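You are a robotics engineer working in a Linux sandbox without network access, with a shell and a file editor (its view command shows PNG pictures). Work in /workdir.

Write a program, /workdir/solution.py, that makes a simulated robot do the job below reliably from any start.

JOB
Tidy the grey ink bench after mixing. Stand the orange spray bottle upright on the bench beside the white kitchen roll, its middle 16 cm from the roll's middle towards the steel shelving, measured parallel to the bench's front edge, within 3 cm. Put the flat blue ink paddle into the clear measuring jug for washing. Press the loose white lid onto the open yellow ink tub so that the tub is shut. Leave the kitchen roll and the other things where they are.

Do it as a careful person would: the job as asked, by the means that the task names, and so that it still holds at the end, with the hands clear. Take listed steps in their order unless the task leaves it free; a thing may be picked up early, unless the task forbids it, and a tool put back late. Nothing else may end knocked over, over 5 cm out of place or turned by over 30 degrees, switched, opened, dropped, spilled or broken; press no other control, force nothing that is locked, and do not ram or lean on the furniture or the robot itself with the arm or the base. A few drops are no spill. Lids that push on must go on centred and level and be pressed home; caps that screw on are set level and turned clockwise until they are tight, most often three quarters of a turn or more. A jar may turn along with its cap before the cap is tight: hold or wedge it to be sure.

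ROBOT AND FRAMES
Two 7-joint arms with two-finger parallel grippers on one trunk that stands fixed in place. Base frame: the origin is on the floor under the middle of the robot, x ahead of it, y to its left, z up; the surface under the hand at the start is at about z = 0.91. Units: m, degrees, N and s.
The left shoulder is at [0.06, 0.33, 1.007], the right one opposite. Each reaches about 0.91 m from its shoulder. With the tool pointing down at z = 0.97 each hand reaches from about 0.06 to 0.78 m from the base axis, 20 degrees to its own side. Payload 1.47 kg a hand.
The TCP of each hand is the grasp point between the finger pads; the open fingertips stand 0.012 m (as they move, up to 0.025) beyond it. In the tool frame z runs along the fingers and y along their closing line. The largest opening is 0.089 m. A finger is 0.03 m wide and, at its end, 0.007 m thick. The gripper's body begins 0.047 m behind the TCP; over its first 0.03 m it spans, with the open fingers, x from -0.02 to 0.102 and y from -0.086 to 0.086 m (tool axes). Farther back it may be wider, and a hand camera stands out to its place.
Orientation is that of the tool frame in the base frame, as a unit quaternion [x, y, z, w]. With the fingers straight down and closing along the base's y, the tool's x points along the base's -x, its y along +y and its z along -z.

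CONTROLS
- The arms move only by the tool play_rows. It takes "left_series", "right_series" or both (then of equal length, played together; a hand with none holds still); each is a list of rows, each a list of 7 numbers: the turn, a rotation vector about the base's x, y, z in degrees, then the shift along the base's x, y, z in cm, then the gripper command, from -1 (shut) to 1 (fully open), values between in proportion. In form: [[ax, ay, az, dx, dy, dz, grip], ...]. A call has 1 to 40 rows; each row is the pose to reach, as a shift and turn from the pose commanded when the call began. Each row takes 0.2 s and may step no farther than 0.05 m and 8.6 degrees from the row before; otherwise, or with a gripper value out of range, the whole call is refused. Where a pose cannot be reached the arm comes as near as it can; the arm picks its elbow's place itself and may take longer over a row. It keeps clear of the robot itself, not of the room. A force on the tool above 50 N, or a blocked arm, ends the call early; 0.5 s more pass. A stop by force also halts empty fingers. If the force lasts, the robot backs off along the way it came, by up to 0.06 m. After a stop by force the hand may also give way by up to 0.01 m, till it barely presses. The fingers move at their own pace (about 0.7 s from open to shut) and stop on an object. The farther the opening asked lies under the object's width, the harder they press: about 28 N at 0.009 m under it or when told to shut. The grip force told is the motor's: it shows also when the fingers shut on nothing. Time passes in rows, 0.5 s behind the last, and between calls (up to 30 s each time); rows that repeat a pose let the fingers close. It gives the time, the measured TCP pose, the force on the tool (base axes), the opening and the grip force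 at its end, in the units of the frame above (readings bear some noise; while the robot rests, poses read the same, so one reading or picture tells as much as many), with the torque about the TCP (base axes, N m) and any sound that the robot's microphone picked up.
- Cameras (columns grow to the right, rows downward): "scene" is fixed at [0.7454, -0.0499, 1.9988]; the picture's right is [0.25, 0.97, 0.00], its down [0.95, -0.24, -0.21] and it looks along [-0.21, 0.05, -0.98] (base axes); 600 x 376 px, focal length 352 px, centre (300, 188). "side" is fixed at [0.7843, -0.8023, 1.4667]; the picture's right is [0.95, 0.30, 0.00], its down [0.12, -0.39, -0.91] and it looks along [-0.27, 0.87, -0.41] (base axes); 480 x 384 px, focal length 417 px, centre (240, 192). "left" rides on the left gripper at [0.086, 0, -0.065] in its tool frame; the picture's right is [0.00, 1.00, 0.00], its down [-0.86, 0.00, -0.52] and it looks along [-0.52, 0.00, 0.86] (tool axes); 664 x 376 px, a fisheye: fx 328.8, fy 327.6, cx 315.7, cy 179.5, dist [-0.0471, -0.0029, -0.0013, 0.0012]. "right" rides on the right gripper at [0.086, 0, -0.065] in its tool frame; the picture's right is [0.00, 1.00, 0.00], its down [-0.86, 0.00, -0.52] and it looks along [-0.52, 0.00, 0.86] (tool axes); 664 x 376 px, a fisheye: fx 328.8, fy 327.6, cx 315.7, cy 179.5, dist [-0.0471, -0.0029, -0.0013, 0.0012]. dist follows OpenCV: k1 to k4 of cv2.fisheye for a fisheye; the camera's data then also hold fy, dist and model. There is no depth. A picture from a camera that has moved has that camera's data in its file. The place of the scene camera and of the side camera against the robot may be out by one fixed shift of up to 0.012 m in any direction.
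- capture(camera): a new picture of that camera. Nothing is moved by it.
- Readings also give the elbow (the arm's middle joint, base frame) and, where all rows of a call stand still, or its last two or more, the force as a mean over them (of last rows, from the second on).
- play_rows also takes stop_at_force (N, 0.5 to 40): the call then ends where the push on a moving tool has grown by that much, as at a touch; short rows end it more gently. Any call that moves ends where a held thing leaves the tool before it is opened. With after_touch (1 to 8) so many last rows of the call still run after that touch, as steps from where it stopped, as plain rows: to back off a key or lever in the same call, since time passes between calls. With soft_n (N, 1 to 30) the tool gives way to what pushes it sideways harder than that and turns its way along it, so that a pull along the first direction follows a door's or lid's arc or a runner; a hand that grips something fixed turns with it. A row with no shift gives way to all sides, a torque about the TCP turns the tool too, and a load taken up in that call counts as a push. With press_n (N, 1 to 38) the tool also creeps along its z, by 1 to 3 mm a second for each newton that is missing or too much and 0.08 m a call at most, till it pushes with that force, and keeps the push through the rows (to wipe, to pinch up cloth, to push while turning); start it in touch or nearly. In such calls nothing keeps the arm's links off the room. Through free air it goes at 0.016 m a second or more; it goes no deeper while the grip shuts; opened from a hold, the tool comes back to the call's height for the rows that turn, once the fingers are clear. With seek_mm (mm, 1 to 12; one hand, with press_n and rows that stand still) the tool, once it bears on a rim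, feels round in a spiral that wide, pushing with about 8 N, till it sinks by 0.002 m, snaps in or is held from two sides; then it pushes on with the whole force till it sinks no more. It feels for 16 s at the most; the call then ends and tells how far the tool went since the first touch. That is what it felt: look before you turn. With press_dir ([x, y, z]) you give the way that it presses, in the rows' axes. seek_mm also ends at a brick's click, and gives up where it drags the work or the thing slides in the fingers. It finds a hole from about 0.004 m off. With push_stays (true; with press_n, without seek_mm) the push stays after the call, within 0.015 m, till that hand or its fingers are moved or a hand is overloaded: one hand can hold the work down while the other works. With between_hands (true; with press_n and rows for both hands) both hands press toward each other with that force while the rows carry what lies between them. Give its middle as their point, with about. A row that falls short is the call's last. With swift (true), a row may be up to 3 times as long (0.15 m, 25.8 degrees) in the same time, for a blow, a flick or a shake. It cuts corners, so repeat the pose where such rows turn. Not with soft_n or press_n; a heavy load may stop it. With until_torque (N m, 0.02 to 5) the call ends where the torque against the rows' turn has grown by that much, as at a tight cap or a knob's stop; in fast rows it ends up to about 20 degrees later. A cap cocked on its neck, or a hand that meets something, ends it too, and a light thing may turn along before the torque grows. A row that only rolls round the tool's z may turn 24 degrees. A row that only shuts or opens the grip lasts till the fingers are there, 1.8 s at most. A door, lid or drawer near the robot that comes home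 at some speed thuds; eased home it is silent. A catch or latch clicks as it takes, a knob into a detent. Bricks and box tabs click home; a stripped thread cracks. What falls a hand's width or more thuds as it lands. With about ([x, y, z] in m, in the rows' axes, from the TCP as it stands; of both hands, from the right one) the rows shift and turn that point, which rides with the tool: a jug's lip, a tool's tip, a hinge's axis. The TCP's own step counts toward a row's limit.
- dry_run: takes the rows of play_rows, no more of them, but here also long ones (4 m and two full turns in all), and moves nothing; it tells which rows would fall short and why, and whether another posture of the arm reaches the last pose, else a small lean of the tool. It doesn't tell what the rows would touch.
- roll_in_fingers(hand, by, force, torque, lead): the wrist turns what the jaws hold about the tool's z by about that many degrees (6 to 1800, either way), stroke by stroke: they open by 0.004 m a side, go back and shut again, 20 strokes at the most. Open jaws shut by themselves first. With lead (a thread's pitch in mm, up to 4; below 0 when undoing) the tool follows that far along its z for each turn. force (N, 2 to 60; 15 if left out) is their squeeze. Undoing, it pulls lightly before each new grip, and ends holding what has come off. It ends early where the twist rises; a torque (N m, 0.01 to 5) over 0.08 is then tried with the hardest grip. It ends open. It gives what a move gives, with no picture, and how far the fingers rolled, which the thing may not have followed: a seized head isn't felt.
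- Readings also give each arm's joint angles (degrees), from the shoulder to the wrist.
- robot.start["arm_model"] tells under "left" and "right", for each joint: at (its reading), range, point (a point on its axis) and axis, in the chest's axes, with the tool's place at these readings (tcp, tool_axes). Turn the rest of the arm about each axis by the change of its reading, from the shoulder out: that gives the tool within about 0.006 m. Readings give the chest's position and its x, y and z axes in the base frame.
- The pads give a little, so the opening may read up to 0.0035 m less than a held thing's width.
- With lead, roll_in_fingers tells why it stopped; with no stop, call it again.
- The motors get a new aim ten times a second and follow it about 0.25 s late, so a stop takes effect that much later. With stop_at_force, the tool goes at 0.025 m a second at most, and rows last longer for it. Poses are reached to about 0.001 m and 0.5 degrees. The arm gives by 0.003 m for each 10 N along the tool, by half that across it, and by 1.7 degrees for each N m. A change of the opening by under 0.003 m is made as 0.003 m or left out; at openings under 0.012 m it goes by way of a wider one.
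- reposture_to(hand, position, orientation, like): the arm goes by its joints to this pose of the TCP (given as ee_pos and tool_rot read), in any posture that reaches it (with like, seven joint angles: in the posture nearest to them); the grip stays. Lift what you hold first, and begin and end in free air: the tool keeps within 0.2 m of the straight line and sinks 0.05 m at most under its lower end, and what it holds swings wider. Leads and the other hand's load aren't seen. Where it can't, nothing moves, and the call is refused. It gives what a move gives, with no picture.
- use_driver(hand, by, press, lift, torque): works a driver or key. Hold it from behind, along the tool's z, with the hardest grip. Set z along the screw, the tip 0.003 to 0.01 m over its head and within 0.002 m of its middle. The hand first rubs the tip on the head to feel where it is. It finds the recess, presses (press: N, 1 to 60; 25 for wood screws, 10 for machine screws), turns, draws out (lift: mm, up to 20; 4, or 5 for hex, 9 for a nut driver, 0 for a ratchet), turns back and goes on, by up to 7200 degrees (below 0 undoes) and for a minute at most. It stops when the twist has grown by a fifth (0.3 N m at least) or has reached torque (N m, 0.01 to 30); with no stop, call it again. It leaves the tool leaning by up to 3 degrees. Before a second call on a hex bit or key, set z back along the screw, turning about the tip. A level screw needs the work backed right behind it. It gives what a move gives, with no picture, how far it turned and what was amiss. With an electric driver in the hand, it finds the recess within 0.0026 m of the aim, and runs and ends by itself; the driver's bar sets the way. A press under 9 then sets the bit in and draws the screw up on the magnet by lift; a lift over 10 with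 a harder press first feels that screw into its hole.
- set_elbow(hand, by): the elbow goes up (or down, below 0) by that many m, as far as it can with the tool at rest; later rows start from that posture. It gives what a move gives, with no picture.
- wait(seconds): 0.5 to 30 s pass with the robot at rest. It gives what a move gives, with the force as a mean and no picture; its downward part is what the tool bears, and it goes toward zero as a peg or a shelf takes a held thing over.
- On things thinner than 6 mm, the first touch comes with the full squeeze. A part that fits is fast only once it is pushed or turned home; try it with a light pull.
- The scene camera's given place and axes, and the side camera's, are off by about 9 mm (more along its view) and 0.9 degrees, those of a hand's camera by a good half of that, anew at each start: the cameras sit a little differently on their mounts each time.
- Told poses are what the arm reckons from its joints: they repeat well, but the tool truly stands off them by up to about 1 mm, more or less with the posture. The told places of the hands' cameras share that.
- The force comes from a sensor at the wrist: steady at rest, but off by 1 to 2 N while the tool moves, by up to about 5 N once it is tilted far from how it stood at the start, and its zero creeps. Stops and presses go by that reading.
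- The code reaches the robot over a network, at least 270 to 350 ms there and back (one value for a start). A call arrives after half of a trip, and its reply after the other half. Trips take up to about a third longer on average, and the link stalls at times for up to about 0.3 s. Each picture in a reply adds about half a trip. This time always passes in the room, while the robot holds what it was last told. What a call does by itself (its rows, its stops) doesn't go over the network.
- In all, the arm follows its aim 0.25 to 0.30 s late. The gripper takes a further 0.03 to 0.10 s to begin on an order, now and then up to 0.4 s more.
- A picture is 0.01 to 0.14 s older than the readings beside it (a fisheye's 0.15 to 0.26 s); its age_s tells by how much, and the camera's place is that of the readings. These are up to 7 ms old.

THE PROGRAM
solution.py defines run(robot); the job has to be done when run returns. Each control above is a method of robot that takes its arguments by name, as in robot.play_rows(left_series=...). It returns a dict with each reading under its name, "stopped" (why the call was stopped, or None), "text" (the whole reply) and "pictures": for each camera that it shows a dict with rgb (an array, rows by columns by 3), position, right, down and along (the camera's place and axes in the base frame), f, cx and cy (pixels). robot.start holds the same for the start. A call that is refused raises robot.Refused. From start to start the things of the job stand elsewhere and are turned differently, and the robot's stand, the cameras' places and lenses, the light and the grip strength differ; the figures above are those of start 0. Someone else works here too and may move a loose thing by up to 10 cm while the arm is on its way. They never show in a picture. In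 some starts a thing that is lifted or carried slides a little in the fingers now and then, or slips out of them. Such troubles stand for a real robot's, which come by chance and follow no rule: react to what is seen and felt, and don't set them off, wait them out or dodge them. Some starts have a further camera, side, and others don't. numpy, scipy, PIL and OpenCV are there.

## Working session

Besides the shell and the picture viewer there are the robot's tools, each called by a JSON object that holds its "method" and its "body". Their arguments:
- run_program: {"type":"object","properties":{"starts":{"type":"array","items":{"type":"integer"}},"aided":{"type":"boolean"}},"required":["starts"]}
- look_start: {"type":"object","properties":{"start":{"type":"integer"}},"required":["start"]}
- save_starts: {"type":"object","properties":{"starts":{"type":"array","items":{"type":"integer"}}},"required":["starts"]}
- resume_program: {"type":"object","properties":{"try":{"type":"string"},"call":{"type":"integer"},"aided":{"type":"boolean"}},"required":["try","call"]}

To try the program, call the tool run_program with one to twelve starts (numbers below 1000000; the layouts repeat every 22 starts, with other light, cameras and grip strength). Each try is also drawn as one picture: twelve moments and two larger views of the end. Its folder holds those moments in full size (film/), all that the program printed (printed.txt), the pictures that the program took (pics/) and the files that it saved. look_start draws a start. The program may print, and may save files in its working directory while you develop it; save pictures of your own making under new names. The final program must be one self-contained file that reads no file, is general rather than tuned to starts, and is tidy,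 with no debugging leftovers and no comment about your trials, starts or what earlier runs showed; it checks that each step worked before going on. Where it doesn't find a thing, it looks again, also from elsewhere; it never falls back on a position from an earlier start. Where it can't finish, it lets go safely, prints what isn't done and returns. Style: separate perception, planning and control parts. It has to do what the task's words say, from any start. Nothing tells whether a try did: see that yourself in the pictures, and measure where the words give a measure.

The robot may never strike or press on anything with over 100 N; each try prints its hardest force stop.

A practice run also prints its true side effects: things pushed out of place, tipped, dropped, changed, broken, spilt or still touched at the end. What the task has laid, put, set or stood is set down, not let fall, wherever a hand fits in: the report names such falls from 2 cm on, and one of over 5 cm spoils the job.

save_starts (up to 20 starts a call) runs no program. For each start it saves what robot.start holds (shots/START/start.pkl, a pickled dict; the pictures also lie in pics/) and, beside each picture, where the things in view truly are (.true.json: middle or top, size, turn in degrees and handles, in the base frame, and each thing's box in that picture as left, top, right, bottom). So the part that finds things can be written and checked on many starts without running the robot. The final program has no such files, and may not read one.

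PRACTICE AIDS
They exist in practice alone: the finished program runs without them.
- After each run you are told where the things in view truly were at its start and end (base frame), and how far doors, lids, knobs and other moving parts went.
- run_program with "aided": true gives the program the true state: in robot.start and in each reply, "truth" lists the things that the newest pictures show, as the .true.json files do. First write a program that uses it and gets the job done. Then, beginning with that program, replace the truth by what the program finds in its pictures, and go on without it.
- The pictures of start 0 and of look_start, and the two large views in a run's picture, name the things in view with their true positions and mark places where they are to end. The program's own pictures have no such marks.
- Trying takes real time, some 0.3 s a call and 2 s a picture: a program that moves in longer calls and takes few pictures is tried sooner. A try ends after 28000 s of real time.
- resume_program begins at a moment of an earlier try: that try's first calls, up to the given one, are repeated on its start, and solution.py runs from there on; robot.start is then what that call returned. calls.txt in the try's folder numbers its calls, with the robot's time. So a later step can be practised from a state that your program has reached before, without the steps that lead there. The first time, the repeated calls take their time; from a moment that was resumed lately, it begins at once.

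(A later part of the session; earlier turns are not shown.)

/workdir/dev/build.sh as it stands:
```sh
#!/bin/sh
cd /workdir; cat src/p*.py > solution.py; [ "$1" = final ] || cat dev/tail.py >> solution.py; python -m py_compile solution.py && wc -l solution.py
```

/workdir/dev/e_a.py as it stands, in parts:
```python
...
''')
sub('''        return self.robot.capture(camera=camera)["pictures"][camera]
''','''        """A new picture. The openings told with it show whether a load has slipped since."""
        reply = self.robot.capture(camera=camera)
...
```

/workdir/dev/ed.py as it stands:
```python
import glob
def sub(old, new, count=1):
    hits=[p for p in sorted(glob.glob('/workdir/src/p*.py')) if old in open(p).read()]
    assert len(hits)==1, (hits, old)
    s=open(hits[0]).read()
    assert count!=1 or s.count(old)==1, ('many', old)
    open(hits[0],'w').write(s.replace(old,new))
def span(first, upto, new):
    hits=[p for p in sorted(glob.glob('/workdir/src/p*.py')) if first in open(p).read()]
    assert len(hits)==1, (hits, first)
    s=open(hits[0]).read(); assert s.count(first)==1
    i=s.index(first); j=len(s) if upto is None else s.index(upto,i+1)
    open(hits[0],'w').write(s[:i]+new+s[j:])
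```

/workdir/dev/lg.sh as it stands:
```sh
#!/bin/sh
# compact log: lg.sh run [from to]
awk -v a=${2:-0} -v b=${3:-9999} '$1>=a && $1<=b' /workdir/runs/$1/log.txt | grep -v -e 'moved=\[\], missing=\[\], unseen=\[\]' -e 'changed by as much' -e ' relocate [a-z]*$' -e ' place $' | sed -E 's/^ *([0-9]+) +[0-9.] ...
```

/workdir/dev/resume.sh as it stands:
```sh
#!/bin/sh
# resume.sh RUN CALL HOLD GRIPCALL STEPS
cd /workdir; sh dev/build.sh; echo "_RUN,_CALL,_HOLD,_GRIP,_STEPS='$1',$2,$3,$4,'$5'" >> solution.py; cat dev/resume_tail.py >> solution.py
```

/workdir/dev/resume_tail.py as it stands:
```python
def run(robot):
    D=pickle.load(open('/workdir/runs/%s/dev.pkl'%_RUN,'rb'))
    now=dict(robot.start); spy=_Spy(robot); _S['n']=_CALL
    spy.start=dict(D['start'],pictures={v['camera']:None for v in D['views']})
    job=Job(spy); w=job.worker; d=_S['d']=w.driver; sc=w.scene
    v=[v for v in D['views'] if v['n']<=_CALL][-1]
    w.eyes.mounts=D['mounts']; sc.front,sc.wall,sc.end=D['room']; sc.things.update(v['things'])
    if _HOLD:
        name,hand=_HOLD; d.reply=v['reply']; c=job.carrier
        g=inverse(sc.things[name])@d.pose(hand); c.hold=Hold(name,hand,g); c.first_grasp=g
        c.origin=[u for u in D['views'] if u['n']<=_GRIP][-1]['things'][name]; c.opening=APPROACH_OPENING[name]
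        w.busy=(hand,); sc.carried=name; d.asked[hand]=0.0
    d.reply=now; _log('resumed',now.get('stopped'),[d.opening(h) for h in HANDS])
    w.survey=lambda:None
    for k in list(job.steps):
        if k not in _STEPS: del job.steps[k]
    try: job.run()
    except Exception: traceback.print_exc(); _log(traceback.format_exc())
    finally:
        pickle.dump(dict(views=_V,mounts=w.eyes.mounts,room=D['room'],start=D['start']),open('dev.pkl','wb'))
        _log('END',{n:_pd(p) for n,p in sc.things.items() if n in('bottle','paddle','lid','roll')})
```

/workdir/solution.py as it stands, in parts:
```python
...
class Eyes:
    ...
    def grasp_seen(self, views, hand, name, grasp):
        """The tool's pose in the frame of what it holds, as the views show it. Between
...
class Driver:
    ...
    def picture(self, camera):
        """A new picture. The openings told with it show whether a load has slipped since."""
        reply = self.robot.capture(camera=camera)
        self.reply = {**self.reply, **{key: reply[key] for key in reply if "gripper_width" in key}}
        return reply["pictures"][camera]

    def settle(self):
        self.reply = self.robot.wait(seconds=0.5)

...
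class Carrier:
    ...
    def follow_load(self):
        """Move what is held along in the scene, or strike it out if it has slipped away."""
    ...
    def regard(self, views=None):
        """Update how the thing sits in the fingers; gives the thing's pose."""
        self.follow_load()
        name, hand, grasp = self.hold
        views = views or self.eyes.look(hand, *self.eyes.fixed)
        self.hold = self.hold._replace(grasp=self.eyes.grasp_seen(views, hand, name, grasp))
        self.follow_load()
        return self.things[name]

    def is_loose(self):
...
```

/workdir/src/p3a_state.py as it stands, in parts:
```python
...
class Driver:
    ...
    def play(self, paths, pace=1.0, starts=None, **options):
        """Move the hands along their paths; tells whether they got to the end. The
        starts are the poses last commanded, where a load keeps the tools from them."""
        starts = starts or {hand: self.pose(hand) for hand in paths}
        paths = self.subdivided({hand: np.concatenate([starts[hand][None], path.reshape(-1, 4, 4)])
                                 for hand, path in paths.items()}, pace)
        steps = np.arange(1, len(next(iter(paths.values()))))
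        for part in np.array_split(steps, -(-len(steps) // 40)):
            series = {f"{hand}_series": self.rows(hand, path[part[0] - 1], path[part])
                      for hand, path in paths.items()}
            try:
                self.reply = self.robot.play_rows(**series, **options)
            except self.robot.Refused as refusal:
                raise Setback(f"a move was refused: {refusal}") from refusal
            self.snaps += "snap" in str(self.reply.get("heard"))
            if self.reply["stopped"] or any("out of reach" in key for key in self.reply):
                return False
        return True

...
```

```bash
cd /workdir/dev; cat > e_c.py <<'EOF'
from ed import *
sub('''        """A new picture. The openings told with it show whether a load has slipped since."""
        reply = self.robot.capture(camera=camera)
        self.reply = {**self.reply, **{key: reply[key] for key in reply if "gripper_width" in key}}
        return reply["pictures"][camera]
''','''        return self.robot.capture(camera=camera)["pictures"][camera]
''')
sub('''        self.hold = self.hold._replace(grasp=self.eyes.grasp_seen(views, hand, name, grasp))
        self.follow_load()
''','''        self.hold = self.hold._replace(grasp=self.eyes.grasp_seen(views, hand, name, grasp))
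        self.driver.settle()    # pictures come without readings, so the opening is read anew
        self.follow_load()
''')
EOF
python e_c.py; cd /workdir; sh dev/resume.sh 047_start135 25 None 0 bottle; sed -i 's/^    w.survey=lambda:None/    w.survey=lambda:None; sc.note_drop("bottle")/' solution.py; tail -12 solution.py
```

```text
2615 solution.py
        g=inverse(sc.things[name])@d.pose(hand); c.hold=Hold(name,hand,g); c.first_grasp=g
        c.origin=[u for u in D['views'] if u['n']<=_GRIP][-1]['things'][name]; c.opening=APPROACH_OPENING[name]
        w.busy=(hand,); sc.carried=name; d.asked[hand]=0.0
    d.reply=now; _log('resumed',now.get('stopped'),[d.opening(h) for h in HANDS])
    w.survey=lambda:None; sc.note_drop("bottle")
    for k in list(job.steps):
        if k not in _STEPS: del job.steps[k]
    try: job.run()
    except Exception: traceback.print_exc(); _log(traceback.format_exc())
    finally:
        pickle.dump(dict(views=_V,mounts=w.eyes.mounts,room=D['room'],start=D['start']),open('dev.pkl','wb'))
        _log('END',{n:_pd(p) for n,p in sc.things.items() if n in('bottle','paddle','lid','roll')})
```

{"method": "resume_program", "body": {"try": "046_start135", "call": 54, "aided": true}}

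```text
start 135: the program ran to its end; ended at 586 s after 213 calls; force stops 0; side effects: none; picture: runs/048_start135/film.png
truly, at the start (base frame, m): small spray bottle middle [0.817, 0.127, 0.932], turned 91.0 degrees; ink bench worktop top [0.638, 0.05, 0.91], turned -90.0 degrees; blue ink paddle middle [0.385, 0.197, 0.916], turned 90.0 degrees; measuring jug middle [0.622, -0.2, 0.982], turned 168.0 degrees; yellow ink tub middle [0.531, 0.041, 0.964], turned -92.0 degrees; yellow ink tub lid middle [0.5, 0.187, 0.915], turned 90.0 degrees
truly, at the end (base frame, m): small spray bottle middle [0.633, 0.367, 1.022], turned 167.0 degrees; ink bench worktop top [0.638, 0.05, 0.91], turned -90.0 degrees; blue ink paddle middle [0.385, 0.197, 0.916], turned 90.0 degrees; measuring jug middle [0.622, -0.2, 0.982], turned 168.0 degrees; yellow ink tub middle [0.531, 0.041, 0.964], turned -92.0 degrees; mixing cup middle [0.45, -0.5, 0.955], turned 90.0 degrees
truly, parts that move: small spray bottle trigger turns from 0 (shut) to 20 (open) degrees: -0 at the start, -0 to -0 on the way, -0 at the end; top ink bench drawer slides from 0 (shut) to 475 (open) mm: 0 at the start, 0 to 0 on the way, 0 at the end; second ink bench drawer slides from 0 (shut) to 475 (open) mm: 0 at the start, 0 to 0 on the way, 0 at the end; third ink bench drawer slides from 0 (shut) to 475 (open) mm: 0 at the start, 0 to 0 on the way, 0 at the end
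Setback: the bottle has shifted in the fingers.
Setback: the bottle has slid in the fingers.
The bench is tidy.
```

```bash
cd /workdir; sh dev/lg.sh 048_start135 0 230 | cut -c1-190
```

```text
25 resumed None [.0201,.0887]
29 find bottle err[2.1,1.2,-2.0] 
35  m bottle True 0.72 (.555 .362 .951) yaw-27 el-1 err[1.6,0.8,-3.6] 
36 pick bottle
36  plan left c5.6 (.145 .017 -.000) tilt10.0 cam+1 
42  m bottle True 0.75 (.555 .363 .952) yaw-27 el-1 err[1.3,0.7,-1.0] 
44  m bottle True 0.83 (.554 .363 .951) yaw-27 el-1 err[-0.6,1.3,-3.3] 
46  m bottle None None (.554 .363 .951) yaw-27 el-1 err[-0.6,1.3,-3.3] 
47  grip left .0326 
55  review Review(moved=[bottle],missing=[],unseen=[]) {bot: 0.91} 
59  m bottle True 0.96 (.553 .363 .942) yaw-16 el-5 err[1.8,2.9,0.2] 
64 pick bottle
64  plan left c22.0 (.085 .000 .003) tilt0.0 cam+1 
70  m bottle True 0.92 (.552 .362 .942) yaw-16 el-5 err[1.3,2.8,0.2] 
72  m bottle True 0.87 (.552 .363 .942) yaw-16 el-5 err[0.4,3.2,0.2] 
74  m bottle True 0.79 (.552 .363 .942) yaw-16 el-5 err[0.6,2.9,0.2] 
75  grip left .0789 
79 seen bottle (.083 .001 .004) tilt-0.6 cam+1 was (.085 -.001 .003) tilt-0.1 cam+1 cert 0.82 err[1.9,3.2,0.7] w.0789 tt 95 
84  seen bottle (.084 .001 .004) tilt-0.3 cam+1 was (.083 .001 .004) tilt-0.6 cam+1 cert 0.83 err[1.8,2.6,1.2] w.0789 tt 98 
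89  seen bottle (.085 .001 .004) tilt-0.4 cam+1 was (.084 .001 .004) tilt-0.3 cam+1 cert 0.83 err[1.4,2.7,0.4] w.0789 tt 98 
95  seen bottle (.085 .000 .004) tilt-0.4 cam+1 was (.085 .001 .004) tilt-0.4 cam+1 cert 0.82 err[1.1,2.0,0.5] w.0789 tt 96 
96  lower (.439 .438 .942) yaw-38 el-5
99   touch True dz 0.8 F[-0.6  0.  -5.3] [0,1,-6,121,-4,62,-42] 
102   seen bottle (.085 .001 .004) tilt-1.1 cam+1 was (.085 .000 .004) tilt-0.4 cam+1 cert 0.77 err[0.8,1.7,0.0] w.0792 tt 95 
112  m bottle True 0.93 (.440 .437 .942) yaw-38 el-5 err[1.3,1.1,0.2] 
117 pick bottle
117  plan left c9.1 (.085 .000 .003) tilt-35.0 cam-1 
122  m bottle True 0.97 (.440 .437 .942) yaw-38 el-5 err[2.1,1.4,0.2] 
124  m bottle True 1.0 (.441 .437 .942) yaw-38 el-5 err[2.6,1.5,0.2] 
126  m bottle True 0.84 (.442 .438 .942) yaw-39 el-5 err[2.9,1.4,0.2] 
127  grip left .0792 
131 seen bottle (.085 .001 .003) tilt-34.8 cam-1 was (.085 .000 .003) tilt-35.1 cam-1 cert 0.98 err[2.5,1.9,-0.6] w.0792 tt 95 
136  seen bottle (.086 .000 .003) tilt-34.1 cam-1 was (.085 .001 .003) tilt-34.8 cam-1 cert 0.96 err[2.8,-0.8,-1.4] w.0792 tt 81 
141  seen bottle (.083 -.001 -.004) tilt0.7 cam-1 was (.086 .000 .003) tilt-34.1 cam-1 cert 0.79 err[-3.0,0.7,3.2] w.0792 tt 58 
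142  place SETBACK the bottle has shifted in the fingers
145 seen bottle (.083 -.002 -.004) tilt1.0 cam-1 was (.083 -.001 -.004) tilt0.7 cam-1 cert 0.8 err[-3.1,0.7,3.5] w.0792 tt 58 
150  seen bottle (.083 .000 -.009) tilt-1.1 cam-1 was (.083 -.002 -.004) tilt1.0 cam-1 cert 0.73 err[-4.1,0.9,-0.9] w.0792 tt 71 
151  place SETBACK the bottle has slid in the fingers
154 seen bottle (.083 .000 -.009) tilt-1.5 cam-1 was (.083 .000 -.009) tilt-1.1 cam-1 cert 0.73 err[-3.9,0.7,-0.7] w.0792 tt 71 
155 place LOOSE
160  seen bottle (.084 -.001 -.007) tilt2.0 cam-1 was (.083 .000 -.009) tilt-1.5 cam-1 cert 0.9 err[-2.4,1.4,-0.3] w.0792 tt 98 
161  lower (.689 .290 .942) yaw151 el-5
164   touch True dz 2.6 F[-0.1  0.  -4.9] [0,14,1,105,-4,56,-26] 
167   seen bottle (.084 -.001 -.008) tilt3.6 cam-1 was (.084 -.001 -.007) tilt2.0 cam-1 cert 0.89 err[-2.6,1.4,1.2] w.0792 tt 95 
177  m bottle True 0.9 (.691 .290 .942) yaw150 el-5 err[-1.1,0.3,0.2] 
182 pick bottle
182  plan left c7.6 (.085 .000 .003) tilt-30.0 cam-1 
187  m bottle True 0.94 (.689 .289 .942) yaw150 el-5 err[-2.2,0.4,0.2] 
189  m bottle True 0.97 (.689 .289 .942) yaw150 el-5 err[-2.4,0.1,0.2] 
191  m bottle True 0.72 (.689 .288 .942) yaw150 el-5 err[-2.2,-0.6,0.2] 
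192  grip left .0792 
196 seen bottle (.085 -.001 .005) tilt-28.4 cam-1 was (.086 .001 .003) tilt-30.0 cam-1 cert 0.94 err[-2.8,1.3,0.6] w.0792 tt 95 
201  seen bottle (.085 .001 .003) tilt-27.0 cam-1 was (.085 -.001 .005) tilt-28.4 cam-1 cert 0.94 err[-4.0,1.6,-0.3] w.0792 tt 74 
206  seen bottle (.085 .001 .001) tilt-27.1 cam-1 was (.085 .001 .003) tilt-27.0 cam-1 cert 0.87 err[-3.1,2.8,-0.1] w.0792 tt 29 
212  seen bottle (.086 .001 .002) tilt-28.0 cam-1 was (.085 .001 .001) tilt-27.1 cam-1 cert 0.85 err[-3.1,2.8,2.8] w.0792 tt 1 
213  lower (.622 .369 .910) yaw-105 el90
216   touch True dz 2.2 F[-0.4  0.7 -3.9] [28,19,-13,105,-61,74,-61] 
219   seen bottle (.086 .001 .002) tilt-28.1 cam-1 was (.086 .001 .002) tilt-28.0 cam-1 cert 0.86 err[-2.6,1.7,1.4] w.0792 tt 1 
229  m bottle True 0.76 (.624 .370 .910) yaw-103 el90 err[-2.6,1.7,0.5] 
```

```bash
cd /workdir; awk 'length>100' src/p*.py; (cd dev; python unused.py); sh dev/build.sh final; cp solution.py dev/final_v2.py; tail -5 solution.py
```

```text
once: []
undefined: set()
2502 solution.py
        print("Not done: " + "; ".join(undone) if undone else "The bench is tidy.")


def run(robot):
    Job(robot).run()
```

{"method": "run_program", "body": {"starts": [142,143,144,145,146,147,148,149,150,151,152,153]}}

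```text
start 142: the program ran to its end; ended at 656 s after 303 calls; force stops 0; side effects: none; picture: runs/049_start142/film.png
truly, at the start (base frame, m): small spray bottle middle [0.816, -0.053, 0.932], turned 81.0 degrees; ink bench worktop top [0.638, 0.05, 0.91], turned -90.0 degrees; blue ink paddle middle [0.373, 0.245, 0.916], turned -77.0 degrees; measuring jug middle [0.82, -0.182, 0.982], turned 60.0 degrees; yellow ink tub middle [0.47, -0.11, 0.964], turned 90.0 degrees; kitchen roll middle [0.63, 0.295, 1.025], turned 90.0 degrees; yellow ink tub lid middle [0.5, 0.02, 0.915], turned 90.0 degrees; sponge middle [0.55, -0.37, 0.926]; scrubbing brush middle [0.659, -0.063, 0.952], turned 89.0 degrees
truly, at the end (base frame, m): small spray bottle middle [0.634, 0.128, 1.022], turned 101.0 degrees; ink bench worktop top [0.638, 0.05, 0.91], turned -90.0 degrees; blue ink paddle middle [0.837, -0.201, 1.021], turned 165.0 degrees; measuring jug middle [0.82, -0.182, 0.982], turned 60.0 degrees; yellow ink tub middle [0.469, -0.116, 0.964], turned 92.0 degrees; mixing cup middle [0.45, -0.5, 0.955], turned 90.0 degrees
truly, parts that move: kitchen scale tare button slides from 0 (shut) to 2 (open) mm: -0 at the start, -0 to -0 on the way, -0 at the end; small spray bottle trigger turns from 0 (shut) to 20 (open) degrees: -0 at the start, -0 to -0 on the way, -0 at the end; top ink bench drawer slides from 0 (shut) to 475 (open) mm: 0 at the start, 0 to 0 on the way, 0 at the end; second ink bench drawer slides from 0 (shut) to 475 (open) mm: 0 at the start, 0 to 0 on the way, 0 at the end; left ink bench cupboard door turns from 0 (shut) to 94 (open) degrees: 0 at the start, 0 to 0 on the way, 0 at the end
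Setback: the paddle has shifted in the fingers.
Setback: the paddle has shifted in the fingers.
The bench is tidy.

start 143: the program ran to its end; ended at 643 s after 276 calls; force stops 0; side effects: none; picture: runs/049_start143/film.png
truly, at the start (base frame, m): small spray bottle middle [0.817, 0.072, 0.932], turned 91.0 degrees; ink bench worktop top [0.638, 0.0, 0.91], turned -90.0 degrees; blue ink paddle middle [0.363, 0.202, 0.916], turned 83.0 degrees; measuring jug middle [0.839, -0.224, 0.982], turned -122.0 degrees; yellow ink tub middle [0.438, -0.07, 0.964], turned 27.0 degrees; yellow ink tub lid middle [0.5, 0.132, 0.915], turned 90.0 degrees
truly, at the end (base frame, m): small spray bottle middle [0.666, 0.321, 1.022], turned 151.0 degrees; ink bench worktop top [0.638, 0.0, 0.91], turned -90.0 degrees; blue ink paddle middle [0.824, -0.225, 1.02], turned 29.0 degrees; measuring jug middle [0.839, -0.224, 0.982], turned -122.0 degrees; yellow ink tub middle [0.437, -0.076, 0.964], turned 27.0 degrees; mixing cup middle [0.45, -0.55, 0.955], turned 90.0 degrees
truly, parts that move: kitchen scale tare button slides from 0 (shut) to 2 (open) mm: -0 at the start, -0 to -0 on the way, -0 at the end; small spray bottle trigger turns from 0 (shut) to 20 (open) degrees: -0 at the start, -0 to -0 on the way, -0 at the end; top ink bench drawer slides from 0 (shut) to 475 (open) mm: 0 at the start, 0 to 0 on the way, 0 at the end; second ink bench drawer slides from 0 (shut) to 475 (open) mm: 0 at the start, 0 to 0 on the way, 0 at the end
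Setback: the paddle is not where it was.
The bench is tidy.

start 144: the program ran to its end; ended at 528 s after 246 calls; force stops 0; side effects: none; picture: runs/049_start144/film.png
truly, at the start (base frame, m): small spray bottle middle [0.817, 0.143, 0.932], turned 91.0 degrees; ink bench worktop top [0.638, 0.1, 0.91], turned -90.0 degrees; blue ink paddle middle [0.385, 0.213, 0.916], turned 90.0 degrees; measuring jug middle [0.57, -0.122, 0.982], turned -3.0 degrees; yellow ink tub middle [0.375, -0.038, 0.964], turned 175.0 degrees; yellow ink tub lid middle [0.5, 0.203, 0.915], turned 90.0 degrees
truly, at the end (base frame, m): small spray bottle middle [0.629, 0.333, 1.022], turned 164.0 degrees; ink bench worktop top [0.638, 0.1, 0.91], turned -90.0 degrees; blue ink paddle middle [0.579, -0.115, 1.021], turned -165.0 degrees; measuring jug middle [0.57, -0.122, 0.982], turned -3.0 degrees; yellow ink tub middle [0.375, -0.042, 0.964], turned 176.0 degrees; mixing cup middle [0.45, -0.45, 0.955], turned 90.0 degrees
truly, parts that move: kitchen scale tare button slides from 0 (shut) to 2 (open) mm: -0 at the start, -0 to -0 on the way, -0 at the end; small spray bottle trigger turns from 0 (shut) to 20 (open) degrees: -0 at the start, -0 to -0 on the way, -0 at the end; top ink bench drawer slides from 0 (shut) to 475 (open) mm: 0 at the start, 0 to 0 on the way, 0 at the end; second ink bench drawer slides from 0 (shut) to 475 (open) mm: 0 at the start, 0 to 0 on the way, 0 at the end; left ink bench cupboard door turns from 0 (shut) to 94 (open) degrees: 0 at the start, 0 to 0 on the way, 0 at the end
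The bench is tidy.

start 145: the program ran to its end; ended at 1307 s after 638 calls; force stops 0; side effects: none; picture: runs/049_start145/film.png
truly, at the start (base frame, m): small spray bottle middle [0.817, 0.093, 0.932], turned 91.0 degrees; ink bench worktop top [0.638, 0.05, 0.91], turned -90.0 degrees; blue ink paddle middle [0.477, 0.346, 0.916], turned -179.0 degrees; measuring jug middle [0.762, -0.132, 0.982], turned 88.0 degrees; yellow ink tub middle [0.514, -0.105, 0.964], turned -113.0 degrees; yellow ink tub lid middle [0.5, 0.153, 0.915], turned 90.0 degrees
truly, at the end (base frame, m): small spray bottle middle [0.64, 0.385, 1.022], turned -75.0 degrees; ink bench worktop top [0.638, 0.05, 0.91], turned -90.0 degrees; blue ink paddle middle [0.738, -0.133, 1.02], turned -30.0 degrees; measuring jug middle [0.762, -0.132, 0.982], turned 88.0 degrees; yellow ink tub middle [0.51, -0.112, 0.964], turned -113.0 degrees; small spray bottle trigger middle [0.632, 0.414, 1.09], turned to -0.0 degrees (shut 0.0, open 20.0); mixing cup middle [0.45, -0.5, 0.955], turned 90.0 degrees
truly, parts that move: kitchen scale tare button slides from 0 (shut) to 2 (open) mm: -0 at the start, -0 to -0 on the way, -0 at the end; small spray bottle trigger turns from 0 (shut) to 20 (open) degrees: -0 at the start, -0 to -0 on the way, -0 at the end; top ink bench drawer slides from 0 (shut) to 475 (open) mm: 0 at the start, 0 to 0 on the way, 0 at the end; second ink bench drawer slides from 0 (shut) to 475 (open) mm: 0 at the start, 0 to 0 on the way, 0 at the end; left ink bench cupboard door turns from 0 (shut) to 94 (open) degrees: 0 at the start, 0 to 0 on the way, 0 at the end
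Setback: the bottle has slipped out of the fingers.
Setback: the bottle has slipped out of the fingers.
Setback: a move was cut short: stopped in row 6 (left hand): the force on the tool changed by as much as was asked; the commanded pose now lies on the row's line, as far along as the tool got.
Setback: the bottle has slipped out of the fingers.
Setback: the bottle has slipped out of the fingers.
Setback: the roll is not where it was.
Setback: the paddle has shifted in the fingers.
The bench is tidy.

start 146: the program ran to its end; ended at 1505 s after 615 calls; force stops 0; side effects: small spray bottle was let fall 5 cm into its place; picture: runs/049_start146/film.png
truly, at the start (base frame, m): small spray bottle middle [0.79, 0.165, 0.932], turned 159.0 degrees; ink bench worktop top [0.588, 0.05, 0.91], turned -90.0 degrees; blue ink paddle middle [0.386, 0.438, 0.916], turned 96.0 degrees; measuring jug middle [0.837, 0.051, 0.982], turned 105.0 degrees; yellow ink tub middle [0.336, -0.056, 0.964], turned -107.0 degrees; yellow ink tub lid middle [0.45, 0.194, 0.915], turned 90.0 degrees; scrubbing brush middle [0.609, 0.11, 0.952], turned 89.0 degrees
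truly, at the end (base frame, m): small spray bottle middle [0.69, 0.088, 0.933], turned -171.0 degrees; ink bench worktop top [0.588, 0.05, 0.91], turned -90.0 degrees; blue ink paddle middle [0.817, 0.024, 1.02], turned 29.0 degrees; measuring jug middle [0.837, 0.051, 0.982], turned 105.0 degrees; yellow ink tub middle [0.336, -0.062, 0.964], turned -109.0 degrees; mixing cup middle [0.4, -0.5, 0.955], turned 90.0 degrees; kitchen roll middle [0.574, 0.436, 1.025], turned 90.0 degrees
truly, parts that move: kitchen scale tare button slides from 0 (shut) to 2 (open) mm: -0 at the start, -0 to -0 on the way, -0 at the end; small spray bottle trigger turns from 0 (shut) to 20 (open) degrees: -0 at the start, -0 to -0 on the way, -0 at the end; second ink bench drawer slides from 0 (shut) to 475 (open) mm: 0 at the start, 0 to 0 on the way, 0 at the end
Setback: the bottle has slid in the fingers.
Setback: there is nowhere to put the bottle as it is held.
Setback: there is nowhere to put the bottle as it is held.
Setback: there is nowhere to put the bottle as it is held.
Setback: there is nowhere to put the bottle as it is held.
Setback: there is nowhere to put the bottle as it is held.
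Setback: there is nowhere to put the bottle as it is held.
Setback: there is nowhere to put the bottle as it is held.
Setback: there is nowhere to put the bottle as it is held.
Setback: there is nowhere to put the bottle as it is held.
Setback: there is nowhere to put the bottle as it is held.
Setback: there is nowhere to put the bottle as it is held.
Setback: there is nowhere to put the bottle as it is held.
Setback: there is nowhere to put the bottle as it is held.
Setback: the bottle is not where it was.
Setback: neither hand can take the bottle.
Setback: neither hand can take the bottle.
Setback: neither hand can take the bottle.
Setback: neither hand can take the bottle.
Setback: neither hand can take the bottle.
Setback: neither hand can take the bottle.
Setback: neither hand can take the bottle.
Setback: neither hand can take the bottle.
Setback: neither hand can take the bottle.
Setback: neither hand can take the bottle.
Setback: neither hand can take the bottle.
Setback: neither hand can take the bottle.
Setback: neither hand can take the bottle.
Setback: neither hand can take the bottle.
Setback: neither hand can take the bottle.
Setback: neither hand can take the bottle.
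Setback: neither hand can take the bottle.
Setback: neither hand can take the bottle.
Setback: neither hand can take the bottle.
Setback: neither hand can take the bottle.
Setback: neither hand can take the bottle.
Setback: neither hand can take the bottle.
Setback: neither hand can take the bottle.
Setback: neither hand can take the bottle.
Setback: neither hand can take the bottle.
Setback: neither hand can take the bottle.
Setback: neither hand can take the bottle.
Setback: neither hand can take the bottle.
Setback: neither hand can take the bottle.
Setback: neither hand can take the bottle.
Not done: stand the bottle beside the roll

start 147: the program ran to its end; ended at 716 s after 321 calls; force stops 0; side effects: none; picture: runs/049_start147/film.png
truly, at the start (base frame, m): small spray bottle middle [0.817, 0.171, 0.932], turned 91.0 degrees; ink bench worktop top [0.638, 0.1, 0.91], turned -90.0 degrees; blue ink paddle middle [0.385, 0.241, 0.916], turned 90.0 degrees; measuring jug middle [0.478, -0.157, 0.982], turned 105.0 degrees; yellow ink tub middle [0.506, 0.08, 0.964], turned 170.0 degrees; mixing cup middle [0.45, -0.45, 0.955], turned 90.0 degrees; mixing cup middle [0.6, -0.45, 0.955], turned 90.0 degrees; yellow ink tub lid middle [0.5, 0.231, 0.915], turned 90.0 degrees; sponge middle [0.55, -0.32, 0.926]; short spare squeegee middle [0.673, -0.844, 1.306], turned -96.0 degrees
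truly, at the end (base frame, m): small spray bottle middle [0.64, 0.375, 1.022], turned 91.0 degrees; ink bench worktop top [0.638, 0.1, 0.91], turned -90.0 degrees; blue ink paddle middle [0.478, -0.197, 1.021], turned 76.0 degrees; measuring jug middle [0.478, -0.157, 0.982], turned 105.0 degrees; yellow ink tub middle [0.505, 0.072, 0.964], turned 171.0 degrees; mixing cup middle [0.45, -0.45, 0.955], turned 90.0 degrees; small spray bottle trigger middle [0.641, 0.344, 1.09], turned to -0.0 degrees (shut 0.0, open 20.0)
truly, parts that move: kitchen scale tare button slides from 0 (shut) to 2 (open) mm: -0 at the start, -0 to -0 on the way, -0 at the end; small spray bottle trigger turns from 0 (shut) to 20 (open) degrees: -0 at the start, -0 to -0 on the way, -0 at the end; top ink bench drawer slides from 0 (shut) to 475 (open) mm: 0 at the start, 0 to 0 on the way, 0 at the end; second ink bench drawer slides from 0 (shut) to 475 (open) mm: 0 at the start, 0 to 0 on the way, 0 at the end; third ink bench drawer slides from 0 (shut) to 475 (open) mm: 0 at the start, 0 to 0 on the way, 0 at the end; left ink bench cupboard door turns from 0 (shut) to 94 (open) degrees: 0 at the start, 0 to 0 on the way, 0 at the end
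Setback: the bottle has slipped out of the fingers.
The bench is tidy.

start 148: the program ran to its end; ended at 595 s after 271 calls; force stops 0; side effects: none; picture: runs/049_start148/film.png
truly, at the start (base frame, m): small spray bottle middle [0.867, 0.11, 0.932], turned 91.0 degrees; ink bench worktop top [0.688, 0.1, 0.91], turned -90.0 degrees; blue ink paddle middle [0.514, 0.382, 0.916], turned 63.0 degrees; measuring jug middle [0.849, -0.153, 0.982], turned 70.0 degrees; yellow ink tub middle [0.525, -0.152, 0.964], turned 33.0 degrees; yellow ink tub lid middle [0.55, 0.17, 0.915], turned 90.0 degrees; sponge middle [0.6, -0.32, 0.926]
truly, at the end (base frame, m): small spray bottle middle [0.698, 0.37, 1.022], turned 150.0 degrees; ink bench worktop top [0.688, 0.1, 0.91], turned -90.0 degrees; blue ink paddle middle [0.821, -0.153, 1.02], turned -30.0 degrees; measuring jug middle [0.849, -0.153, 0.982], turned 70.0 degrees; yellow ink tub middle [0.526, -0.158, 0.964], turned 32.0 degrees
truly, parts that move: small spray bottle trigger turns from 0 (shut) to 20 (open) degrees: -0 at the start, -0 to -0 on the way, -0 at the end; kitchen scale tare button slides from 0 (shut) to 2 (open) mm: -0 at the start, -0 to -0 on the way, -0 at the end; top ink bench drawer slides from 0 (shut) to 475 (open) mm: 0 at the start, 0 to 0 on the way, 0 at the end; second ink bench drawer slides from 0 (shut) to 475 (open) mm: 0 at the start, 0 to 0 on the way, 0 at the end
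Setback: the bottle is not where it was.
The bench is tidy.

start 149: the program ran to its end; ended at 725 s after 354 calls; force stops 0; side effects: none; picture: runs/049_start149/film.png
truly, at the start (base frame, m): small spray bottle middle [0.767, 0.132, 0.932], turned 91.0 degrees; ink bench worktop top [0.588, 0.05, 0.91], turned -90.0 degrees; blue ink paddle middle [0.335, 0.202, 0.916], turned 90.0 degrees; measuring jug middle [0.767, -0.203, 0.982], turned -81.0 degrees; yellow ink tub middle [0.327, -0.138, 0.964], turned 94.0 degrees; yellow ink tub lid middle [0.45, 0.192, 0.915], turned 90.0 degrees; sponge middle [0.5, -0.37, 0.926]
truly, at the end (base frame, m): small spray bottle middle [0.607, 0.382, 1.022], turned -164.0 degrees; ink bench worktop top [0.588, 0.05, 0.91], turned -90.0 degrees; blue ink paddle middle [0.786, -0.176, 1.021], turned -149.0 degrees; measuring jug middle [0.767, -0.203, 0.982], turned -81.0 degrees; yellow ink tub middle [0.329, -0.145, 0.964], turned 93.0 degrees; mixing cup middle [0.4, -0.5, 0.955], turned 90.0 degrees; small spray bottle trigger middle [0.637, 0.39, 1.09], turned to -0.0 degrees (shut 0.0, open 20.0)
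truly, parts that move: kitchen scale tare button slides from 0 (shut) to 2 (open) mm: -0 at the start, -0 to -0 on the way, -0 at the end; small spray bottle trigger turns from 0 (shut) to 20 (open) degrees: -0 at the start, -0 to -0 on the way, -0 at the end; left ink bench cupboard door turns from 0 (shut) to 94 (open) degrees: 0 at the start, 0 to 0 on the way, 0 at the end
Setback: a move was cut short: out of reach.
Setback: the paddle has slipped out of the fingers.
The bench is tidy.

start 150: the program ran to its end; ended at 1309 s after 631 calls; force stops 0; side effects: none; picture: runs/049_start150/film.png
truly, at the start (base frame, m): small spray bottle middle [0.867, 0.107, 0.932], turned 91.0 degrees; ink bench worktop top [0.688, 0.05, 0.91], turned -90.0 degrees; blue ink paddle middle [0.409, 0.306, 0.916], turned -81.0 degrees; measuring jug middle [0.827, -0.134, 0.982], turned -82.0 degrees; yellow ink tub middle [0.483, -0.065, 0.964], turned 31.0 degrees
truly, at the end (base frame, m): small spray bottle middle [0.709, 0.238, 1.022], turned 102.0 degrees; ink bench worktop top [0.688, 0.05, 0.91], turned -90.0 degrees; blue ink paddle middle [0.801, -0.107, 1.02], turned -27.0 degrees; measuring jug middle [0.827, -0.134, 0.982], turned -82.0 degrees; yellow ink tub middle [0.48, -0.071, 0.964], turned 31.0 degrees
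truly, parts that move: small spray bottle trigger turns from 0 (shut) to 20 (open) degrees: -0 at the start, -0 to -0 on the way, -0 at the end; top ink bench drawer slides from 0 (shut) to 475 (open) mm: 0 at the start, 0 to 0 on the way, 0 at the end; second ink bench drawer slides from 0 (shut) to 475 (open) mm: 0 at the start, 0 to 0 on the way, 0 at the end; third ink bench drawer slides from 0 (shut) to 475 (open) mm: 0 at the start, 0 to 0 on the way, 0 at the end; kitchen scale tare button slides from 0 (shut) to 2 (open) mm: -0 at the start, -0 to -0 on the way, -0 at the end; left ink bench cupboard door turns from 0 (shut) to 94 (open) degrees: 0 at the start, 0 to 0 on the way, 0 at the end
Setback: the bottle has slid in the fingers.
Setback: the bottle has shifted in the fingers.
Setback: the bottle has shifted in the fingers.
Setback: the bottle has slipped out of the fingers.
Setback: the bottle has slipped out of the fingers.
Setback: the bottle has slipped out of the fingers.
The bench is tidy.

start 151: the program ran to its end; ended at 621 s after 296 calls; force stops 0; side effects: none; picture: runs/049_start151/film.png
truly, at the start (base frame, m): small spray bottle middle [0.823, 0.283, 0.933], turned -70.0 degrees; ink bench worktop top [0.638, 0.0, 0.91], turned -90.0 degrees; blue ink paddle middle [0.472, 0.397, 0.916], turned 58.0 degrees; measuring jug middle [0.81, 0.016, 0.982], turned -96.0 degrees; yellow ink tub middle [0.389, -0.007, 0.964], turned 25.0 degrees; scrubbing brush middle [0.565, 0.093, 0.952], turned 128.0 degrees; yellow ink tub lid middle [0.416, 0.197, 0.915], turned 82.0 degrees; kitchen roll middle [0.646, 0.413, 1.025], turned 90.0 degrees
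truly, at the end (base frame, m): small spray bottle middle [0.647, 0.26, 1.022], turned -90.0 degrees; ink bench worktop top [0.638, 0.0, 0.91], turned -90.0 degrees; blue ink paddle middle [0.798, 0.009, 1.02], turned 59.0 degrees; measuring jug middle [0.81, 0.017, 0.982], turned -96.0 degrees; yellow ink tub middle [0.391, -0.01, 0.964], turned 24.0 degrees; mixing cup middle [0.45, -0.55, 0.955], turned 90.0 degrees
truly, parts that move: kitchen scale tare button slides from 0 (shut) to 2 (open) mm: -0 at the start, -0 to -0 on the way, -0 at the end; small spray bottle trigger turns from 0 (shut) to 20 (open) degrees: -0 at the start, -0 to -0 on the way, -0 at the end; top ink bench drawer slides from 0 (shut) to 475 (open) mm: 0 at the start, 0 to 0 on the way, 0 at the end; second ink bench drawer slides from 0 (shut) to 475 (open) mm: 0 at the start, 0 to 0 on the way, 0 at the end
Setback: the paddle has slipped out of the fingers.
Setback: the paddle has shifted in the fingers.
The bench is tidy.

start 152: the program ran to its end; ended at 534 s after 254 calls; force stops 0; side effects: none; picture: runs/049_start152/film.png
truly, at the start (base frame, m): small spray bottle middle [0.817, 0.106, 0.932], turned 91.0 degrees; ink bench worktop top [0.638, 0.05, 0.91], turned -90.0 degrees; blue ink paddle middle [0.385, 0.176, 0.916], turned 90.0 degrees; measuring jug middle [0.83, -0.087, 0.982], turned -151.0 degrees; yellow ink tub middle [0.499, -0.086, 0.964], turned 0.0 degrees; sponge middle [0.55, -0.37, 0.926]; yellow ink tub lid middle [0.5, 0.166, 0.915], turned 90.0 degrees
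truly, at the end (base frame, m): small spray bottle middle [0.658, 0.362, 1.022], turned 91.0 degrees; ink bench worktop top [0.638, 0.05, 0.91], turned -90.0 degrees; blue ink paddle middle [0.818, -0.073, 1.02], turned -14.0 degrees; measuring jug middle [0.83, -0.087, 0.982], turned -151.0 degrees; yellow ink tub middle [0.496, -0.092, 0.964], turned -1.0 degrees; mixing cup middle [0.45, -0.5, 0.955], turned 90.0 degrees
truly, parts that move: kitchen scale tare button slides from 0 (shut) to 2 (open) mm: -0 at the start, -0 to -0 on the way, -0 at the end; small spray bottle trigger turns from 0 (shut) to 20 (open) degrees: -0 at the start, -0 to -0 on the way, -0 at the end; top ink bench drawer slides from 0 (shut) to 475 (open) mm: 0 at the start, 0 to 0 on the way, 0 at the end; second ink bench drawer slides from 0 (shut) to 475 (open) mm: 0 at the start, 0 to 0 on the way, 0 at the end; third ink bench drawer slides from 0 (shut) to 475 (open) mm: 0 at the start, 0 to 0 on the way, 0 at the end; left ink bench cupboard door turns from 0 (shut) to 94 (open) degrees: 0 at the start, 0 to 0 on the way, 0 at the end
The bench is tidy.

start 153: the program ran to its end; ended at 591 s after 268 calls; force stops 0; side effects: none; picture: runs/049_start153/film.png
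truly, at the start (base frame, m): small spray bottle middle [0.767, 0.21, 0.932], turned 91.0 degrees; ink bench worktop top [0.588, 0.1, 0.91], turned -90.0 degrees; blue ink paddle middle [0.314, 0.295, 0.916], turned 89.0 degrees; measuring jug middle [0.46, -0.113, 0.982], turned -8.0 degrees; yellow ink tub middle [0.47, 0.115, 0.964], turned 102.0 degrees; yellow ink tub lid middle [0.45, 0.27, 0.915], turned 90.0 degrees
truly, at the end (base frame, m): small spray bottle middle [0.576, 0.394, 1.022], turned 164.0 degrees; ink bench worktop top [0.588, 0.1, 0.91], turned -90.0 degrees; blue ink paddle middle [0.47, -0.119, 1.021], turned 163.0 degrees; measuring jug middle [0.46, -0.113, 0.982], turned -8.0 degrees; yellow ink tub middle [0.47, 0.11, 0.964], turned 102.0 degrees; small spray bottle trigger middle [0.606, 0.386, 1.09], turned to -0.0 degrees (shut 0.0, open 20.0); mixing cup middle [0.4, -0.45, 0.955], turned 90.0 degrees; kitchen roll middle [0.57, 0.553, 1.025], turned 90.0 degrees
truly, parts that move: kitchen scale tare button slides from 0 (shut) to 2 (open) mm: -0 at the start, -0 to -0 on the way, -0 at the end; small spray bottle trigger turns from 0 (shut) to 20 (open) degrees: -0 at the start, -0 to -0 on the way, -0 at the end; top ink bench drawer slides from 0 (shut) to 475 (open) mm: 0 at the start, 0 to 0 on the way, 0 at the end; second ink bench drawer slides from 0 (shut) to 475 (open) mm: 0 at the start, 0 to 0 on the way, 0 at the end
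The bench is tidy.
```

View /workdir/runs/049_start146/film.png

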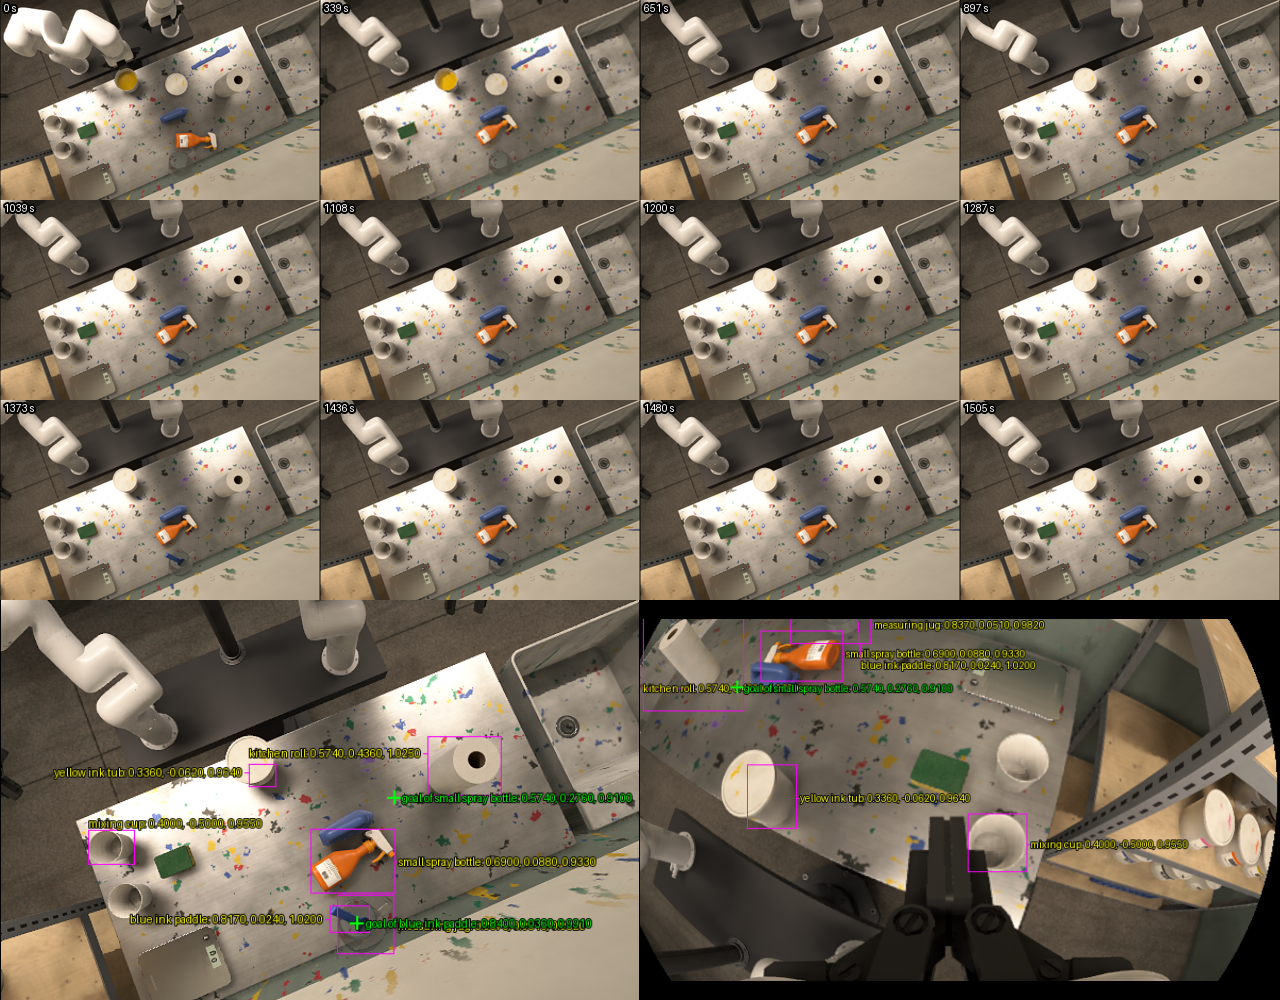

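View /workdir/runs/049_start145/film.png

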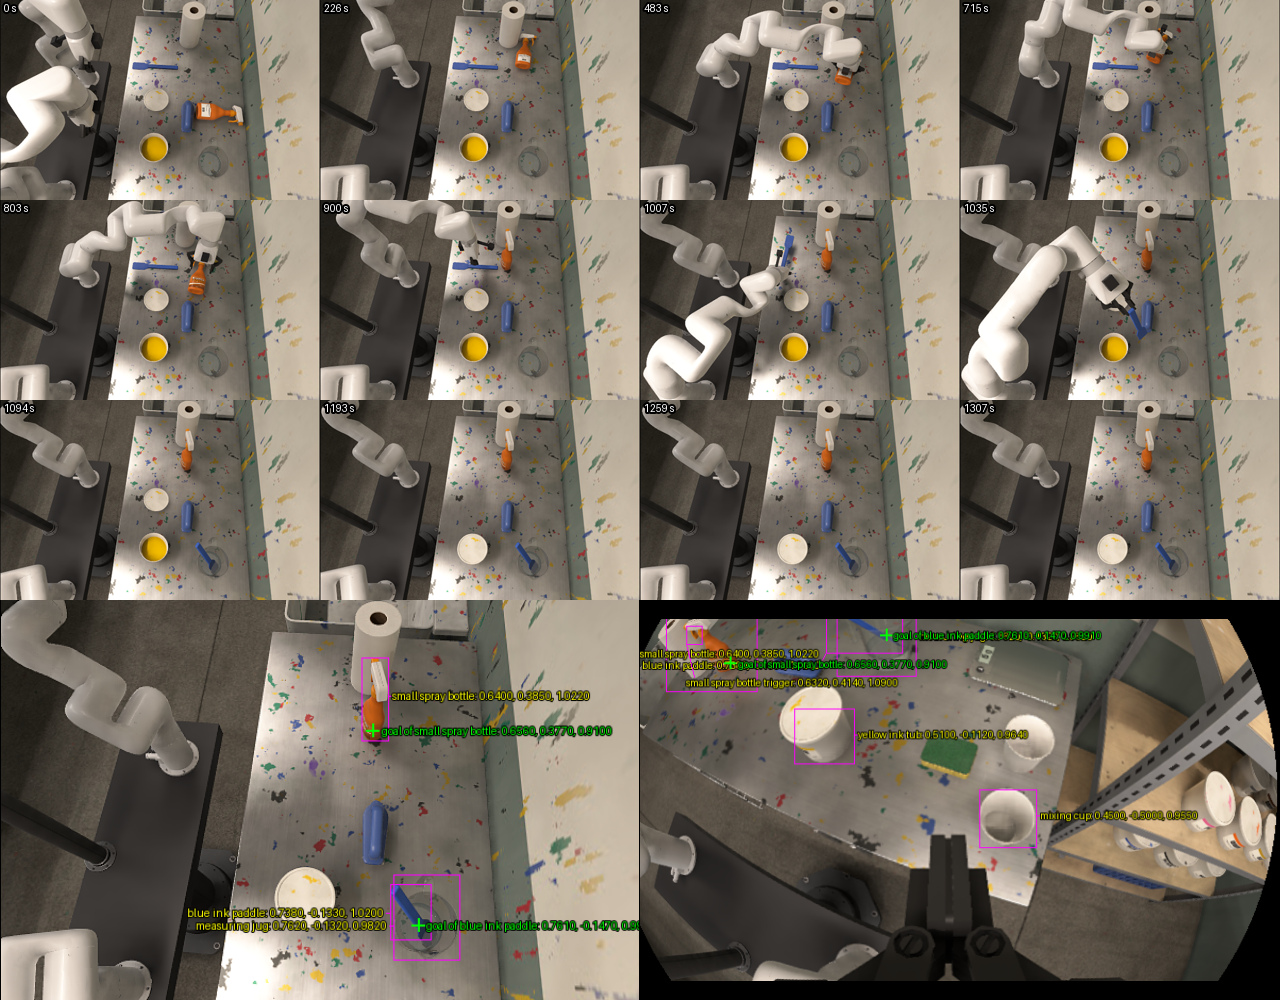

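```bash
cd /workdir; sed -n '20,150p' runs/049_start146/calls.txt | sed 's/play_rows/P/; s/capture/c/; s/wait/w/; s/ s / /' | tr '\n' ';'; cat dev/upic.py
```

```text
20 64.2 c;21 90.2 P;22 97.7 P;23 98.0 c;24 98.5 c;25 99.1 c;26 99.6 c;27 103.2 P;28 103.5 c;29 106.0 P;30 106.3 c;31 107.8 P;32 109.7 P;33 115.5 P;34 117.0 P;35 120.7 P;36 126.1 P;37 126.5 c;38 127.0 c;39 133.7 P;40 134.0 c;41 139.7 P;42 140.0 c;43 145.7 P;44 146.1 c;45 146.6 c;46 147.1 c;47 147.6 c;48 158.0 P;49 165.5 P;50 165.8 c;51 166.4 c;52 166.9 c;53 167.4 c;54 170.2 P;55 170.5 c;56 173.1 P;57 173.4 c;58 175.4 P;59 177.5 P;60 177.8 c;61 178.3 c;62 178.9 c;63 180.5 w;64 185.4 P;65 185.7 c;66 186.2 c;67 186.8 c;68 188.5 w;69 188.9 c;70 189.4 c;71 189.9 c;72 191.7 w;73 192.1 c;74 192.6 c;75 193.1 c;76 194.9 w;77 195.2 c;78 195.7 c;79 196.3 c;80 198.0 w;81 198.4 c;82 198.9 c;83 199.4 c;84 201.2 w;85 201.5 c;86 202.1 c;87 202.6 c;88 204.4 w;89 204.7 c;90 205.2 c;91 205.8 c;92 207.5 w;93 207.9 c;94 208.4 c;95 208.9 c;96 210.7 w;97 211.1 c;98 211.6 c;99 212.1 c;100 213.9 w;101 217.5 c;102 218.1 c;103 218.6 c;104 220.4 w;105 224.6 c;106 225.1 c;107 225.7 c;108 227.5 w;109 231.5 c;110 232.0 c;111 232.5 c;112 234.3 w;113 238.0 c;114 238.6 c;115 239.1 c;116 240.9 w;117 245.3 c;118 245.8 c;119 246.3 c;120 248.2 w;121 251.9 c;122 252.4 c;123 253.0 c;124 254.8 w;125 258.6 P;126 260.1 P;127 263.8 P;128 269.2 P;129 279.4 P;130 287.0 P;131 287.4 c;132 287.9 c;133 288.4 c;134 289.0 c;135 289.8 c;136 290.3 c;137 296.1 P;138 296.4 c;139 302.1 P;140 302.4 c;141 309.3 P;142 313.0 P;143 320.4 P;144 320.7 c;145 321.2 c;146 327.0 P;147 327.4 c;148 333.1 P;149 333.5 c;150 339.2 P;# python upic.py COLS run:n1,n2 : pictures of an unaided try by call number
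from data import *
import json
def files(name):
    f='/workdir/runs/'+name
    fs=[p for p in sorted(glob.glob(f+'/pics/*.png'),key=lambda p:int(os.path.basename(p).split('_')[0])) if not os.path.basename(p).startswith('000')]
    ns=[int(l.split()[0]) for l in open(f+'/calls.txt') if 'capture' in l]
    assert len(fs)==len(ns),(len(fs),len(ns))
    return dict(zip(ns,fs))
def picture(p):
    return dict(json.load(open(p[:-3]+'json')),rgb=cv2.imread(p)[...,::-1])
if __name__=='__main__':
    ims=[]
    for a in sys.argv[2:]:
        r,ns=a.split(':'); F=files(r)
        for n in map(int,ns.split(',')):
            im=cv2.imread(F[n])[...,::-1].copy(); cv2.putText(im,'%d %s'%(n,os.path.basename(F[n])),(5,15),0,0.5,(255,255,0),1); ims.append(im)
    sheet(ims,int(sys.argv[1]))
```

```bash
cd /workdir/dev; python upic.py 3 049_start146:23,28,30,44,52,57,60,61,62,65,66,67,121,123,134
```

```text
(no output)
```

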